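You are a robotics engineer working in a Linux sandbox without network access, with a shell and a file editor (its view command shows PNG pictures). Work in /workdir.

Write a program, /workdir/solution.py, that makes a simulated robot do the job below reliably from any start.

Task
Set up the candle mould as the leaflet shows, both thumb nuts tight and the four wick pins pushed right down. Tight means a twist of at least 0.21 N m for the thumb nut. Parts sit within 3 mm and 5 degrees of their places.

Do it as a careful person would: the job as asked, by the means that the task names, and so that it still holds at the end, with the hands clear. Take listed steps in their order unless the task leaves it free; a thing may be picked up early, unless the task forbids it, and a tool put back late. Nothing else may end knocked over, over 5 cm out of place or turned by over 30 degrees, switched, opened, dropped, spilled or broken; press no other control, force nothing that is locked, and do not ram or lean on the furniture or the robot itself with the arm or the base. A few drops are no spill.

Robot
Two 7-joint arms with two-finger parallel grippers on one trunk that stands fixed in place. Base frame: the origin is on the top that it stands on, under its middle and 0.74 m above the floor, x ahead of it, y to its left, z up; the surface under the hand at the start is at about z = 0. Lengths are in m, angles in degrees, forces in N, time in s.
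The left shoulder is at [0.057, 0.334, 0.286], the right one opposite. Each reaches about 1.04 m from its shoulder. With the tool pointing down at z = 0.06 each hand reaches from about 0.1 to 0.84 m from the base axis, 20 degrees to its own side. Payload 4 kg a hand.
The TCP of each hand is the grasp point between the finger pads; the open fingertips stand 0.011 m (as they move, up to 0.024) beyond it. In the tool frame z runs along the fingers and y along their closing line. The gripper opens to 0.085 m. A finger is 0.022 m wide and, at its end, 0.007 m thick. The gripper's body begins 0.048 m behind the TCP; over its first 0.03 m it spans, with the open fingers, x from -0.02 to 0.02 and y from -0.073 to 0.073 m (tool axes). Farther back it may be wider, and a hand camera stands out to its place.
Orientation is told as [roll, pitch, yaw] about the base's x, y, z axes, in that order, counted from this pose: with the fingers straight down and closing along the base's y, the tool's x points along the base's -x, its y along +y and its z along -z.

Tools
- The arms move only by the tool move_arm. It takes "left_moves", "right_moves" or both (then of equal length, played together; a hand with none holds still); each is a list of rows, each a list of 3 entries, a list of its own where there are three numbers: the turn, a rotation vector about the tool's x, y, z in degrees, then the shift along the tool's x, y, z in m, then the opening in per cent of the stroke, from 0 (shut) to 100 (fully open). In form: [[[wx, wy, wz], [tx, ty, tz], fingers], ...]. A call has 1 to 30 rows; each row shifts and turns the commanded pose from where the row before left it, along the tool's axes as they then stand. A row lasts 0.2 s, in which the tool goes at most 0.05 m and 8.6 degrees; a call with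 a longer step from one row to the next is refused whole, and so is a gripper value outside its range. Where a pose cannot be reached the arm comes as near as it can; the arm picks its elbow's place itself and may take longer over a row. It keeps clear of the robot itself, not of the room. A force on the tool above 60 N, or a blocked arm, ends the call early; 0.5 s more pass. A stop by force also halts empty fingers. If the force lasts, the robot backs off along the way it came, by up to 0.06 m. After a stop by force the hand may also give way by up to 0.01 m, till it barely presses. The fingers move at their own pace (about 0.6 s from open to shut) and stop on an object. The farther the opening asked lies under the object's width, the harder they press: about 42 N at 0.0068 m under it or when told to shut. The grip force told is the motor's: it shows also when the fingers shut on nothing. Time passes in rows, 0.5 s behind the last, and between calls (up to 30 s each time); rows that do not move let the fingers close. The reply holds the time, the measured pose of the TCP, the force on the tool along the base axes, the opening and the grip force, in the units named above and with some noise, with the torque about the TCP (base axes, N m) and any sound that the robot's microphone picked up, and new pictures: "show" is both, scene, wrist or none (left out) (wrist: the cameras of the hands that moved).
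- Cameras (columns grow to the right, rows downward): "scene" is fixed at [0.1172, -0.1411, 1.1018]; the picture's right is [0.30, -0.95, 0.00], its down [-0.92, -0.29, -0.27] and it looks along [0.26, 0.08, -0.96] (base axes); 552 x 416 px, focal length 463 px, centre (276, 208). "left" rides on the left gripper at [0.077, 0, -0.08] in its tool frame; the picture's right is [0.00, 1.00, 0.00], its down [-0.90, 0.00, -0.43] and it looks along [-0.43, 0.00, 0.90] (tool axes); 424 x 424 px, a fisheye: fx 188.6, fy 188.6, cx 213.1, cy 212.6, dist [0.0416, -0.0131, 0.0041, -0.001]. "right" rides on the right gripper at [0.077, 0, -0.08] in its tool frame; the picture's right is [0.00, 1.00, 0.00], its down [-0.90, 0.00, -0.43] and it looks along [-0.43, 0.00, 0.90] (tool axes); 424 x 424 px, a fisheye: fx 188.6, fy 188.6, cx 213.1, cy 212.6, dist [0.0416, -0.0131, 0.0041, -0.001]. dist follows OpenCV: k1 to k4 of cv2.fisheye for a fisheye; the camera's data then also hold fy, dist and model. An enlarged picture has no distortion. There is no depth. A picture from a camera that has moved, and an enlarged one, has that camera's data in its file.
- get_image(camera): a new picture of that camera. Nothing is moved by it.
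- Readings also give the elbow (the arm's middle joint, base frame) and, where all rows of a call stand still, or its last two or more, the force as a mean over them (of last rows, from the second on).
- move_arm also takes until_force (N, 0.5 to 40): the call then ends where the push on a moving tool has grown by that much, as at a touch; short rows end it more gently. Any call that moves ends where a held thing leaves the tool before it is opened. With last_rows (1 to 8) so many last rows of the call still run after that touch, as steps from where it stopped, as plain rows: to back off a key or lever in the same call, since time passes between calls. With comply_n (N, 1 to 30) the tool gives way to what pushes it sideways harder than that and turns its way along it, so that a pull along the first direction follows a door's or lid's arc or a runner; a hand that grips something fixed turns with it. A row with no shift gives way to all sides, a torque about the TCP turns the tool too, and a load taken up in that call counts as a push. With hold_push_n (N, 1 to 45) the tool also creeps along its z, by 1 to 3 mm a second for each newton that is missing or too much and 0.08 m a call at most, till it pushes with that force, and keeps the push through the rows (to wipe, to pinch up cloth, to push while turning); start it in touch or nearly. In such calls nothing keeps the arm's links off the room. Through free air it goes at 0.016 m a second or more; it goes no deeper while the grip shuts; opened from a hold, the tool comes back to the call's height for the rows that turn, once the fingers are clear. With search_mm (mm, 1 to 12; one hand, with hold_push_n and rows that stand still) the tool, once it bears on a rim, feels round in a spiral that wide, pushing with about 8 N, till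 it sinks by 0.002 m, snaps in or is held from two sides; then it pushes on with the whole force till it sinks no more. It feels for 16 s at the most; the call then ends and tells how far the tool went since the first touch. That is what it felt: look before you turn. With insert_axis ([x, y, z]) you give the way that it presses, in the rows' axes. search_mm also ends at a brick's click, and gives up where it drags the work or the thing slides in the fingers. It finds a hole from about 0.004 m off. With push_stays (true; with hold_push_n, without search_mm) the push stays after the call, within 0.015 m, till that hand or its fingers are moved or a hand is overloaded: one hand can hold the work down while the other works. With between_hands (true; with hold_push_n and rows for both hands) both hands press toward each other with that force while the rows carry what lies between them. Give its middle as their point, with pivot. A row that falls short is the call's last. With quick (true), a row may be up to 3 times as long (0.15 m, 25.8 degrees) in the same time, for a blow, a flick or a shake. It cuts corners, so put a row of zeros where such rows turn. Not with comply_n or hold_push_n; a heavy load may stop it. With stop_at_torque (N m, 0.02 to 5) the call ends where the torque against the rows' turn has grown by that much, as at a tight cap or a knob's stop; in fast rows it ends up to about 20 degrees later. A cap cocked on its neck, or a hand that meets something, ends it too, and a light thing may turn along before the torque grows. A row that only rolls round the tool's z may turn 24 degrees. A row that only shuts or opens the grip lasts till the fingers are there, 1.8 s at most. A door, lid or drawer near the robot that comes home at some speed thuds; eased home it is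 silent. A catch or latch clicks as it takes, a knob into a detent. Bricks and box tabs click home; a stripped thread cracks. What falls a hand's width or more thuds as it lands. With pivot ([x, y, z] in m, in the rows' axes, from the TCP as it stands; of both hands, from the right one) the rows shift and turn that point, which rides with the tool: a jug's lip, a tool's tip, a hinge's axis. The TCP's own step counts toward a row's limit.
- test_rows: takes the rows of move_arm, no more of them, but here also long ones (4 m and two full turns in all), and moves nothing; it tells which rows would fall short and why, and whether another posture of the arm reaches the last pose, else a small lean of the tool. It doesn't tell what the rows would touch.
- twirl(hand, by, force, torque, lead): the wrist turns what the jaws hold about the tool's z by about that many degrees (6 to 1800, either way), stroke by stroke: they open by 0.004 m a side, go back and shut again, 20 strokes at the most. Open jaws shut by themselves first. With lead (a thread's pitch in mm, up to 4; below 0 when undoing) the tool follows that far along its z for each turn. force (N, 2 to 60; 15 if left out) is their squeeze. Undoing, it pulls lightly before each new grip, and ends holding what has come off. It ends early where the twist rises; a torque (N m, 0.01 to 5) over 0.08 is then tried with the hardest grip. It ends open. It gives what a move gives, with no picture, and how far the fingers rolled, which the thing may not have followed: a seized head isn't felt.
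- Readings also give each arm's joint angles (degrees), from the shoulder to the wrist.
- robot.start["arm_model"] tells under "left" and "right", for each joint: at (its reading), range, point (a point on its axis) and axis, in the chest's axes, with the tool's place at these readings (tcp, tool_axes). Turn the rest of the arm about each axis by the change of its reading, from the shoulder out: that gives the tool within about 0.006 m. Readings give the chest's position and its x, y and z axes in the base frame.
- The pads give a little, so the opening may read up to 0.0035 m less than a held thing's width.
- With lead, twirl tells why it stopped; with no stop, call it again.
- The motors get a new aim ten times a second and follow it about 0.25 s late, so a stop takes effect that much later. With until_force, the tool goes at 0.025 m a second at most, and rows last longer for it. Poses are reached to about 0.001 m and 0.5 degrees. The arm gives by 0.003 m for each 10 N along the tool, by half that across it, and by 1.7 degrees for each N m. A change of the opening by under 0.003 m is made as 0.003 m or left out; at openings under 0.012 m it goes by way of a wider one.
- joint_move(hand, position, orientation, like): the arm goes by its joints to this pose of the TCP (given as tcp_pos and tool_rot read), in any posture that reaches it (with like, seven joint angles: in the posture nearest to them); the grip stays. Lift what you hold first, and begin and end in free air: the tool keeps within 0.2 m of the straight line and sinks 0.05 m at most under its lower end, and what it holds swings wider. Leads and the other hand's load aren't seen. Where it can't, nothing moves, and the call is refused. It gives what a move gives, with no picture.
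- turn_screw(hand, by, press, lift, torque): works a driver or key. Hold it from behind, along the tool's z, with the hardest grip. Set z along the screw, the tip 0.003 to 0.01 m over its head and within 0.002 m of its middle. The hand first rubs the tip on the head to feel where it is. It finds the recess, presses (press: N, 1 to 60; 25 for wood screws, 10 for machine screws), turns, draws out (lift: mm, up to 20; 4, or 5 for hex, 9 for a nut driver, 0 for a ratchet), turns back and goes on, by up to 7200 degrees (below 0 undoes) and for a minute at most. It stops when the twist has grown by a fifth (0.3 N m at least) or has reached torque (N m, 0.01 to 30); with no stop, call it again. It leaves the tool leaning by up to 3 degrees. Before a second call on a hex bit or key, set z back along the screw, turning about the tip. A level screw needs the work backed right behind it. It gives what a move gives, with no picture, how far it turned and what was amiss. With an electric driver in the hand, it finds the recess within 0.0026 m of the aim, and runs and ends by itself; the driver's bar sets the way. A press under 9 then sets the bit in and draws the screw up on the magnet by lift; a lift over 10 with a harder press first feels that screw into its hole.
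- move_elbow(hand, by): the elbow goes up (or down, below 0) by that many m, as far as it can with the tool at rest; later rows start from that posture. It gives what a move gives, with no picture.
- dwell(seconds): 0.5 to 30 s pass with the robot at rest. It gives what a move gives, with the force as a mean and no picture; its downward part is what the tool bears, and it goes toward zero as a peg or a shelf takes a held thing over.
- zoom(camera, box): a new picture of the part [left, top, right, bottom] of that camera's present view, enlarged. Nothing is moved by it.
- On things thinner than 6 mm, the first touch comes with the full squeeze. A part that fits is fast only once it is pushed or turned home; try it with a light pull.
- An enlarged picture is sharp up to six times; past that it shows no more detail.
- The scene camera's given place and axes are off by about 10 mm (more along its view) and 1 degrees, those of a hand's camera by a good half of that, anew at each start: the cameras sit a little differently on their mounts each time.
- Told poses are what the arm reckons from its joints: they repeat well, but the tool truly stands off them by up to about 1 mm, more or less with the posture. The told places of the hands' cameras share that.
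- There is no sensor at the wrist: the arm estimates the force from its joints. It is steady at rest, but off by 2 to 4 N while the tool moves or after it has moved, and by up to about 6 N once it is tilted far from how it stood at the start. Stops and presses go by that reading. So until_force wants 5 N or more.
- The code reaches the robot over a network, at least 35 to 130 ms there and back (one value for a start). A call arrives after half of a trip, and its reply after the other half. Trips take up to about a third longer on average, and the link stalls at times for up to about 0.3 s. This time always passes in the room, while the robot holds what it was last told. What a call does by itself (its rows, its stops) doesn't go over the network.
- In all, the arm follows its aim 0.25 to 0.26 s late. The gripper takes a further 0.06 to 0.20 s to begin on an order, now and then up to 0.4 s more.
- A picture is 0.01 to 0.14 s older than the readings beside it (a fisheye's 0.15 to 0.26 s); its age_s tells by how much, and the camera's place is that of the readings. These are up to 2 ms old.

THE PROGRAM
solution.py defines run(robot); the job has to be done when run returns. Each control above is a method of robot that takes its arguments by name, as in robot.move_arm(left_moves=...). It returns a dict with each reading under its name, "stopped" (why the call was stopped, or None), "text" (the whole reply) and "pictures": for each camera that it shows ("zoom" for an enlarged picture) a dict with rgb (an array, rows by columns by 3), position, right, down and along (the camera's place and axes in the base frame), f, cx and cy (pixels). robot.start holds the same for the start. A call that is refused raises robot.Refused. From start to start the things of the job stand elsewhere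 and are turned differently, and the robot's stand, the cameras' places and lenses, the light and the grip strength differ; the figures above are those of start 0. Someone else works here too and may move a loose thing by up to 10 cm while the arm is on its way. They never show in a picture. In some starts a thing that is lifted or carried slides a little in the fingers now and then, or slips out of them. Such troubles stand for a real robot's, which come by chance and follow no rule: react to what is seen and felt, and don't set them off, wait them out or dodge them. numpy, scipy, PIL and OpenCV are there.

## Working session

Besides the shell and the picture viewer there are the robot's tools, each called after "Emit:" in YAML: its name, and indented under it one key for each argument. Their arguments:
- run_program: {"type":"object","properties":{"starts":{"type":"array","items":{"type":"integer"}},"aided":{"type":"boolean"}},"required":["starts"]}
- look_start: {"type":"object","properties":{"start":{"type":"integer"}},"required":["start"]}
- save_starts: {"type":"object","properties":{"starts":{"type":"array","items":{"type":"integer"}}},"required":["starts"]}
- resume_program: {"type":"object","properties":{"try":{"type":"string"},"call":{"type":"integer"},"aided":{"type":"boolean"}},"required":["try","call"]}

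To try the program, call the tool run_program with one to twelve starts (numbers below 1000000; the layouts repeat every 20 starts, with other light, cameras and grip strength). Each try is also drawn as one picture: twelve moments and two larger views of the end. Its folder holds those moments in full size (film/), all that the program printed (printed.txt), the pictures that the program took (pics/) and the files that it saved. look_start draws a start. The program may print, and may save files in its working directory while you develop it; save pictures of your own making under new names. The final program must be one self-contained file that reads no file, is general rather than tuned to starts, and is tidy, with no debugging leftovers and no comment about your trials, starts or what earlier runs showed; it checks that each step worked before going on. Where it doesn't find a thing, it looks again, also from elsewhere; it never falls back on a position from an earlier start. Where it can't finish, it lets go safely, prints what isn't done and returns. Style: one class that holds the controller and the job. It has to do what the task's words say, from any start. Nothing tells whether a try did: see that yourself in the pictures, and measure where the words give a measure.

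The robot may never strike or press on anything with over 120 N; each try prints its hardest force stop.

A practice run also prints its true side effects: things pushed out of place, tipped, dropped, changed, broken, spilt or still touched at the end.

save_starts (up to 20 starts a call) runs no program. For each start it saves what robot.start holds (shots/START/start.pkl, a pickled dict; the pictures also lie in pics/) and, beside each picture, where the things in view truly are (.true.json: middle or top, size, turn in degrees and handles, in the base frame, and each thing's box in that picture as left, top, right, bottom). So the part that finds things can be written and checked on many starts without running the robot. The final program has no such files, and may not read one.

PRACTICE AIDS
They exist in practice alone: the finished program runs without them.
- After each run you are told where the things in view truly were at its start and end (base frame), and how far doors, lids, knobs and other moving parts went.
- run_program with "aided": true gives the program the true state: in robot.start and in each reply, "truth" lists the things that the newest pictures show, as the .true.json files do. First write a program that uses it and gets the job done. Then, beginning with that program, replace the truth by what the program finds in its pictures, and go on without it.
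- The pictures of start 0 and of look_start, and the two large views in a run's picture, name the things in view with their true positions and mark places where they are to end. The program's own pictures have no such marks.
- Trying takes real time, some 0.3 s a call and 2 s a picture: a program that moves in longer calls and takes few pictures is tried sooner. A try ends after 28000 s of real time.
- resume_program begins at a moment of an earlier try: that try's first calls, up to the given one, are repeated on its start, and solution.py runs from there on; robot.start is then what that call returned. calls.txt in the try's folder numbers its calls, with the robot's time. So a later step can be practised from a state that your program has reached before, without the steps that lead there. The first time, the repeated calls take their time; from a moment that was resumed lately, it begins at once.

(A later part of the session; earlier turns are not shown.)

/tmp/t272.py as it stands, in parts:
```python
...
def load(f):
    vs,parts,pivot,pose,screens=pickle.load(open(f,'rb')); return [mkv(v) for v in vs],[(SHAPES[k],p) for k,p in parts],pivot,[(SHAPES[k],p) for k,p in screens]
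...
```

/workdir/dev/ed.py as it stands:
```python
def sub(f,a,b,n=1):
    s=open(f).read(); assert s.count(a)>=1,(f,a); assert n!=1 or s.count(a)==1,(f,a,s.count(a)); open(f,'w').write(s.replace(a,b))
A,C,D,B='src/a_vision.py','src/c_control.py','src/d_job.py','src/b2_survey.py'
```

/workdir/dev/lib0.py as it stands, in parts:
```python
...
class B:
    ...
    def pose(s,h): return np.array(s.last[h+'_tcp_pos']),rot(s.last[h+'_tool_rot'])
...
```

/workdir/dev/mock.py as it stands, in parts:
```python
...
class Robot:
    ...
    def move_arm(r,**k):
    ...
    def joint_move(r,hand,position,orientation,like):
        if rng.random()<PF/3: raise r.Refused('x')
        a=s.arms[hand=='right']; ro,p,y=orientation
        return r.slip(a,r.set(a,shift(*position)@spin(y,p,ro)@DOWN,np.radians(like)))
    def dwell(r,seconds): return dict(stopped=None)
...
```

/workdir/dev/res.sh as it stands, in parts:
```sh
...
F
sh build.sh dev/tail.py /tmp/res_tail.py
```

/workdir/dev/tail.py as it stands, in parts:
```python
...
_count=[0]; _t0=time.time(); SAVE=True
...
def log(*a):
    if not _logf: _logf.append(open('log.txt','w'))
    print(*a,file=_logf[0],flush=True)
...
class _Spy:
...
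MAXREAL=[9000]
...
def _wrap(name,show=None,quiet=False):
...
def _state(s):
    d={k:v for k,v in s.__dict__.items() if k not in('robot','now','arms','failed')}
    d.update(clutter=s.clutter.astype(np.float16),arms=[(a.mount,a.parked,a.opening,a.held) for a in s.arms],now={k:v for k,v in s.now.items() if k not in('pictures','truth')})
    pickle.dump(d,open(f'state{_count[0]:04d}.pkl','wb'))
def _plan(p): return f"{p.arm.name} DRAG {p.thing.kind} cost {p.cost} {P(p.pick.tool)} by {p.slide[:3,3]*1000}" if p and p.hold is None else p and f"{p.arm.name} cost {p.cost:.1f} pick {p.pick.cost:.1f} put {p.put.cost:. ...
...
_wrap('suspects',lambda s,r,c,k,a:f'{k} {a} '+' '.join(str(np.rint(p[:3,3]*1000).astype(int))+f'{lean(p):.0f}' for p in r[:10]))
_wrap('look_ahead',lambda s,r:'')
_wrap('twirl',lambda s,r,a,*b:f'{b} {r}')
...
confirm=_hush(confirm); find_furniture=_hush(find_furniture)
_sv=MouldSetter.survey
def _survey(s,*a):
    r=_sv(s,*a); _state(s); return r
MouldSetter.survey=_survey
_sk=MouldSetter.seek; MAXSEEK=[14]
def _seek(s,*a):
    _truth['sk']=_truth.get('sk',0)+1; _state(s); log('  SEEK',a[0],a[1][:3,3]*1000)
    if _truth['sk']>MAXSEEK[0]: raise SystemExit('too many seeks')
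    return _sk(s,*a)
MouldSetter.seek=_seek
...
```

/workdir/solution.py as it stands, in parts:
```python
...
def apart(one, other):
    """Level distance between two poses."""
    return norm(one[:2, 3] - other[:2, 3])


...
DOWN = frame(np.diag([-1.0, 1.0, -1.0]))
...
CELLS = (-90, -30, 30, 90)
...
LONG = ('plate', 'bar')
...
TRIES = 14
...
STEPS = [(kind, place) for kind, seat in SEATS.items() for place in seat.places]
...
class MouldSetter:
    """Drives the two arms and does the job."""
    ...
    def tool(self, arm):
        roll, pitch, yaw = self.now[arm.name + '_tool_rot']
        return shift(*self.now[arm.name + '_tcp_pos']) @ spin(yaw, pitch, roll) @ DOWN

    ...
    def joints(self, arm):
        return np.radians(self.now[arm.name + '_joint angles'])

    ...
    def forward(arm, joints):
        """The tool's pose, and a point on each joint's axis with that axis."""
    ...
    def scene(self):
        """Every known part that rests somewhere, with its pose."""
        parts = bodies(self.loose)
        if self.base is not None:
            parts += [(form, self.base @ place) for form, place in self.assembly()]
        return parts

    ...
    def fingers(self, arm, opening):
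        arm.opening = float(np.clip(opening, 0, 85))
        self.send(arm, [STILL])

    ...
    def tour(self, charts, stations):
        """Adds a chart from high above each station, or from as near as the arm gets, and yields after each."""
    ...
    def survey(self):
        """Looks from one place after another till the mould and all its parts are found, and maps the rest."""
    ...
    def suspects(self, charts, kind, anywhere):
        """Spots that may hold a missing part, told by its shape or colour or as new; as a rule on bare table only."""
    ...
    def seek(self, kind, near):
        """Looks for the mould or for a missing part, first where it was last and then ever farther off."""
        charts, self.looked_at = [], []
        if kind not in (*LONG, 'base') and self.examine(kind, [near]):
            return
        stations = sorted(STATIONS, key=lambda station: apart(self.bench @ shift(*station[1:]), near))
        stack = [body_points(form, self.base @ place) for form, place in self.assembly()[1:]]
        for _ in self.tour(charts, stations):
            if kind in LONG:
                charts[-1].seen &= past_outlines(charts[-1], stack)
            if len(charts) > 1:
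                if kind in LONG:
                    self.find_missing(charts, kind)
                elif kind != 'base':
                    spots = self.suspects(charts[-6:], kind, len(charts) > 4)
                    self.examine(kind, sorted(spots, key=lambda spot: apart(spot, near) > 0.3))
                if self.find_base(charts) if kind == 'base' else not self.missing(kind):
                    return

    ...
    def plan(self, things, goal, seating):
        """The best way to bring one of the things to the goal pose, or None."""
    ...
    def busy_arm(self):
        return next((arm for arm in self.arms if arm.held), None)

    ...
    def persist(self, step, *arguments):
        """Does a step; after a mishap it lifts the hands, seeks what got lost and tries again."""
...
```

```bash
cd /workdir && cat > /tmp/e3.py <<'E'
exec(open('dev/ed.py').read())
sub(D,'''        for _ in self.tour(charts, stations):
            if kind in LONG:
''','''        for _ in self.tour(charts, stations):
            del charts[:-6]
            if kind in LONG:
''')
sub(D,"spots = self.suspects(charts[-6:], kind, len(charts) > 4)","spots = self.suspects(charts, kind, len(charts) > 4)")
sub('dev/tail.py',"_wrap('look_ahead',lambda s,r:'')","_wrap('look_ahead',lambda s,r:''); _wrap('plan_drag',lambda s,r,t:_plan(r)); _wrap('check_hold')")
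sub('dev/tail.py',"""    r=_sv(s,*a); _state(s); return r""","""    r=_sv(s,*a); _state(s); _trim(); return r""")
sub('dev/tail.py',"""    return _sk(s,*a)""","""    try: return _sk(s,*a)
    finally: _trim()""")
sub('dev/tail.py',"_sv=MouldSetter.survey","import ctypes,gc\ndef _trim(): gc.collect(); ctypes.CDLL('libc.so.6').malloc_trim(0)\n_sv=MouldSetter.survey")
E
python /tmp/e3.py; cat > dev/x_slip.py <<'E'
# forced slips at random moments, no nut twirling
START=int(os.getcwd().split('start')[-1]); MAXREAL[0]=3000; TRIES=7; MAXSEEK[0]=16
_rng=np.random.default_rng(START); _S=[]; _due=[None]; _n={}
def _some(p,n): return (int(_rng.integers(1,n+1)),)*int(_rng.random()<p)
DROPS={'plug':_some(.2,4),'tube':_some(.4,4),'plate':(1,)*(START%2),'spacer':_some(.6,2),'bar':(1,2),'nut':(1,int(_rng.integers(3,6))),'pin':_some(.4,4)}
_ci=MouldSetter.close_in
def _close_in(s,plan):
    _ci(s,plan); k=plan.thing.kind; _n[k]=_n.get(k,0)+1
    _due[0]=s.now['time_s']+_rng.uniform(1.5,15) if _n[k] in DROPS[k] else None
MouldSetter.close_in=_close_in
def _tr(r,k):
    x=[r.get_image(camera=c) for c in ('scene',)]
    log('TRUTH',[(t['name'][-5:],np.round(np.array(t.get('centre'))*1000).tolist(),t.get('yaw'),t.get('tilt')) for y in x for t in y.get('truth',[]) if k in t['name'] or t.get('tilt',0) and t.get('tilt',0)>10])
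    cv2.imwrite(f'drop{_count[0]:04d}_{k}.jpg',x[0]['pictures']['scene']['rgb'][:,:,::-1])
class _Slip(_Spy):
    def __getattr__(p,k):
        g=_Spy.__getattr__(p,k)
        if k not in('move_arm','joint_move'): return g
        def h(**kw):
            s=_S[0]; a=s.busy_arm(); raw=_Spy(p._r)
            if not a or _due[0] is None or (kw.get('hand')!=a.name and a.name+'_moves' not in kw): return g(**kw)
            key=a.name+'_moves'; wide=min(100,(a.held.width+12)/.85)
            dur=3.5 if k=='joint_move' else len(kw[key])*.2
            f=max(0,(_due[0]-s.now['time_s'])/dur)
            if f>=1: return g(**kw)
            _due[0]=None
            if k=='joint_move':
                j0=s.joints(a); j1=np.radians(kw['like']); j=j0+(j1-j0)*f; pose=s.forward(a,j)[0]
                try: s.now.update(raw.joint_move(hand=a.name,position=pose[:3,3].tolist(),orientation=Rotation.from_matrix((pose@DOWN)[:3,:3]).as_euler('xyz',degrees=True).tolist(),like=np.degrees(j).tolist()))
                except p._r.Refused: pass
                d=(s.forward(a,j+(j1-j0)*.06)[0]-pose)[:3,3]*(1,1,0); way=s.tool(a)[:3,:3].T@d*min(1,.018/(norm(d)+1e-9))
                rows=[[[0,0,0],way.tolist(),0 if i<1 else wide] for i in range(4)]
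            else:
                n=int(f*len(kw[key])); rows=[r[:2]+[r[2] if i<n else wide] for i,r in enumerate(kw[key][:n+3])]
            raw.move_arm(**{key:rows}); raw.move_arm(**{key:[[[0,0,0],[0,0,0],wide]]}); r=raw.dwell(seconds=2)
            s.now.update(r); a.opening=wide*.85
            log('DROPPED',a.held.kind,s.tool(a)[:3,3]*1000,'to seat',round(apart(s.tool(a),a.plan.put.tool)*1000)); _tr(raw,a.held.kind)
            return dict(r,stopped='the held thing left the tool')
        return h
def _tighten(s,arm,seat): pass
MouldSetter.tighten=_tighten
MouldSetter.twirl=lambda s,arm,by,torque=0:s.fingers(arm,42)
def job(s):
    _S.append(s); s.robot=_Slip(s.robot._r); time.sleep(200*(START%3==0)); log('DROPS',DROPS)
    s.survey()
    for kind,place in STEPS:
        if (kind,place)==('tube',CELLS[0]):
            with suppress(Trouble): s.persist(s.look_ahead)
        try: s.persist(s.install,kind,place)
        except Trouble as t:
            print('FAILED',kind,t); log('FAILED',kind,t)
            if kind not in('nut','pin') or s.busy_arm(): break
            s.built.append((kind,place)); s.placed=None; s.lost=[]
E
cat build.sh; sh build.sh dev/tail.py dev/x_slip.py 2>&1; tail -3 solution.py; python -c "import ast;ast.parse(open('solution.py').read())"; python - <<'E'
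import json,glob
f=glob.glob('/workdir/shots/*/pics/*scene.true.json')[0]; d=json.load(open(f)); print(str(d)[:700])
E
```

```text
#!/bin/sh
cat src/*.py "$@" > solution.py && python -c "import ast;ast.parse(open('solution.py').read())"
            print('FAILED',kind,t); log('FAILED',kind,t)
            if kind not in('nut','pin') or s.busy_arm(): break
            s.built.append((kind,place)); s.placed=None; s.lost=[]
{'time_s': 0.0, 'things': [{'name': 'mould base', 'centre': [0.395, -0.078, 0.083], 'size': [0.32, 0.085, 0.166], 'yaw': -88.0, 'tilt': 0, 'foot_top_z': [0.0, 0.167], 'box': [229, 117, 386, 183]}, {'name': 'silicone plug', 'centre': [0.35, 0.121, 0.013], 'size': [0.04, 0.04, 0.026], 'yaw': -84.0, 'tilt': 0, 'foot_top_z': [0.0, 0.026], 'box': [201, 154, 220, 173]}, {'name': 'mould tube', 'centre': [0.127, 0.144, 0.045], 'size': [0.04, 0.04, 0.09], 'yaw': -22.0, 'tilt': 0, 'foot_top_z': [0.0, 0.09], 'box': [161, 246, 190, 275]}, {'name': 'wick pin', 'centre': [0.441, -0.292, 0.084], 'size': [0.014, 0.014, 0.155], 'yaw': -90.0, 'tilt': 1, 'foot_top_z': [0.006, 0.161], 'box': [411, 116, 430, 144
```

```bash
cd /workdir && grep -nE "pin_swing|engage|line_up|^!!|lower |install .*pin" runs/028_start266/log.txt | awk -F: '$1>700' | cut -c1-130 | sed -n 1,60p
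```

```text
707:  line_up 0s pin [  1.   -0.4 138.3]
715:    pin_swing #708 5.8 singles 9.0 -0.6 5.2
722:  line_up 0s pin [  0.1  -0.2 137.4]
725:  engage 1s pin nudge [ 1.4 -3.4  0. ][0. 0. 0.] at [  2.8  -0.1 123.2]
729:  lower 0s pin[ 0.2 -0.7 -0.1][-0.2 -0.1 -0. ]
741:  install 4s =========== pin -90 done at call 729, t 1411, real 2810 cpu 56
760:    pin_swing #751 -3.6 singles -1.6 -4.6 -3.6
765:  line_up 0s pin [ -0.2  -0.  137.4]
773:    pin_swing #765 -2.6 singles 3.2 -4.0 -2.6
779:  line_up 0s pin [  0.3   0.2 138.1]
787:    pin_swing #780 3.4 singles 2.0 3.6 -1.4
794:  line_up 0s pin [  0.4   0.3 137.6]
802:    pin_swing #796 -2.8 singles 2.0 -3.6 -2.8
809:  line_up 0s pin [ -1.   -0.1 137.5]
817:    pin_swing #812 5.2 singles 8.4 -1.0 4.4
823:  line_up 0s pin [ -0.4   0.1 138.4]
826:  engage 1s pin nudge [-1.4 -3.1  0. ][ 0.  0. -0.] at [  2.3   1.3 123.6]
830:  lower 0s pin[ 0.2 -0.5  0.2][-0.1  0.2  0.3]
842:  install 3s =========== pin -30 done at call 832, t 1522, real 3059 cpu 59
861:    pin_swing #854 -4.2 singles -0.8 -3.6 -2.0
868:  line_up 0s pin [  1.2  -0.4 138.6]
876:    pin_swing #870 -4.0 singles -2.8 -3.8 -1.8
883:  line_up 0s pin [  0.4   0.3 137.6]
891:    pin_swing #886 4.2 singles 4.6 4.2 1.4
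898:  line_up 0s pin [  0.4  -0.1 138.6]
906:    pin_swing #902 -4.0 singles -2.2 -0.8 -3.8
910:  line_up 0s pin [ -0.1  -0.  137.7]
918:    pin_swing #915 -3.0 singles -3.8 -0.4 -2.2
923:  line_up 0s pin [ -0.3   0.1 137.4]
930:    pin_swing #928 -1.6 singles -1.2 -1.6 0.6
935:  line_up 0s pin [ -0.1   0.  138. ]
942:    pin_swing #941 1.8 singles 2.2 5.2 1.2
949:  line_up 0s pin [ -0.1  -0.6 138. ]
956:    pin_swing #956 -3.6 singles -3.6 -1.8 -1.2
963:  line_up 0s pin [ -1.   -0.2 138.1]
966:  engage 2s pin nudge [ 9.6  0.4 -0. ][ 0.  0. -0.] at [ -0.6   0.3 122.7]
978:!! lower: RuntimeError the pin sticks above its seat
979:!! install: RuntimeError the pin sticks above its seat
989:    pin_swing #988 6.4 singles 6.2 14.0 6.6
996:  line_up 0s pin [ -1.1   0.3 137.7]
1004:    pin_swing #1004 -1.8 singles -2.0 -1.0 -1.6
1011:  line_up 0s pin [  0.7   0.1 138.4]
1019:    pin_swing #1020 -1.8 singles 8.4 -1.8 -1.8
1023:  line_up 0s pin [  0.   -0.1 138.2]
1031:    pin_swing #1033 4.8 singles 8.8 4.8 4.8
1036:  line_up 0s pin [  0.3   0.1 138.1]
1044:    pin_swing #1047 -1.2 singles -1.2 1.4 -1.2
1048:  line_up 0s pin [  0.4  -0.1 138.2]
1056:    pin_swing #1060 -1.2 singles -1.6 5.4 -1.2
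1063:  line_up 0s pin [  0.6   0.4 138.7]
1071:    pin_swing #1076 3.2 singles 6.0 3.0 -1.0
1078:  line_up 0s pin [  0.2   0.8 137.8]
1086:    pin_swing #1092 5.6 singles 9.6 1.6 5.6
1091:  line_up 0s pin [ -0.    0.5 137.6]
1099:    pin_swing #1106 -2.8 singles -1.0 -2.8 -2.8
1105:  line_up 0s pin [ -0.4   0.1 137.7]
1108:  engage 2s pin nudge [12.8 -0.9  0. ][0. 0. 0.] at [  0.3  -0.7 123.6]
1120:!! lower: RuntimeError the pin sticks above its seat
1121:!! install: RuntimeError the pin sticks above its seat
1131:    pin_swing #1137 -1.8 singles -2.0 0.4 -2.6
```

```bash
cd /workdir; ls; wc -l src/*.py; cat build.sh
```

```text
build.sh
dev
pics
runs
shots
solution.py
src
start0
t_truth.py
v
   427 src/a_vision.py
    37 src/b1_map.py
   408 src/b2_survey.py
   452 src/c_control.py
   789 src/d_job.py
  2113 total
#!/bin/sh
cat src/*.py "$@" > solution.py && python -c "import ast;ast.parse(open('solution.py').read())"
```

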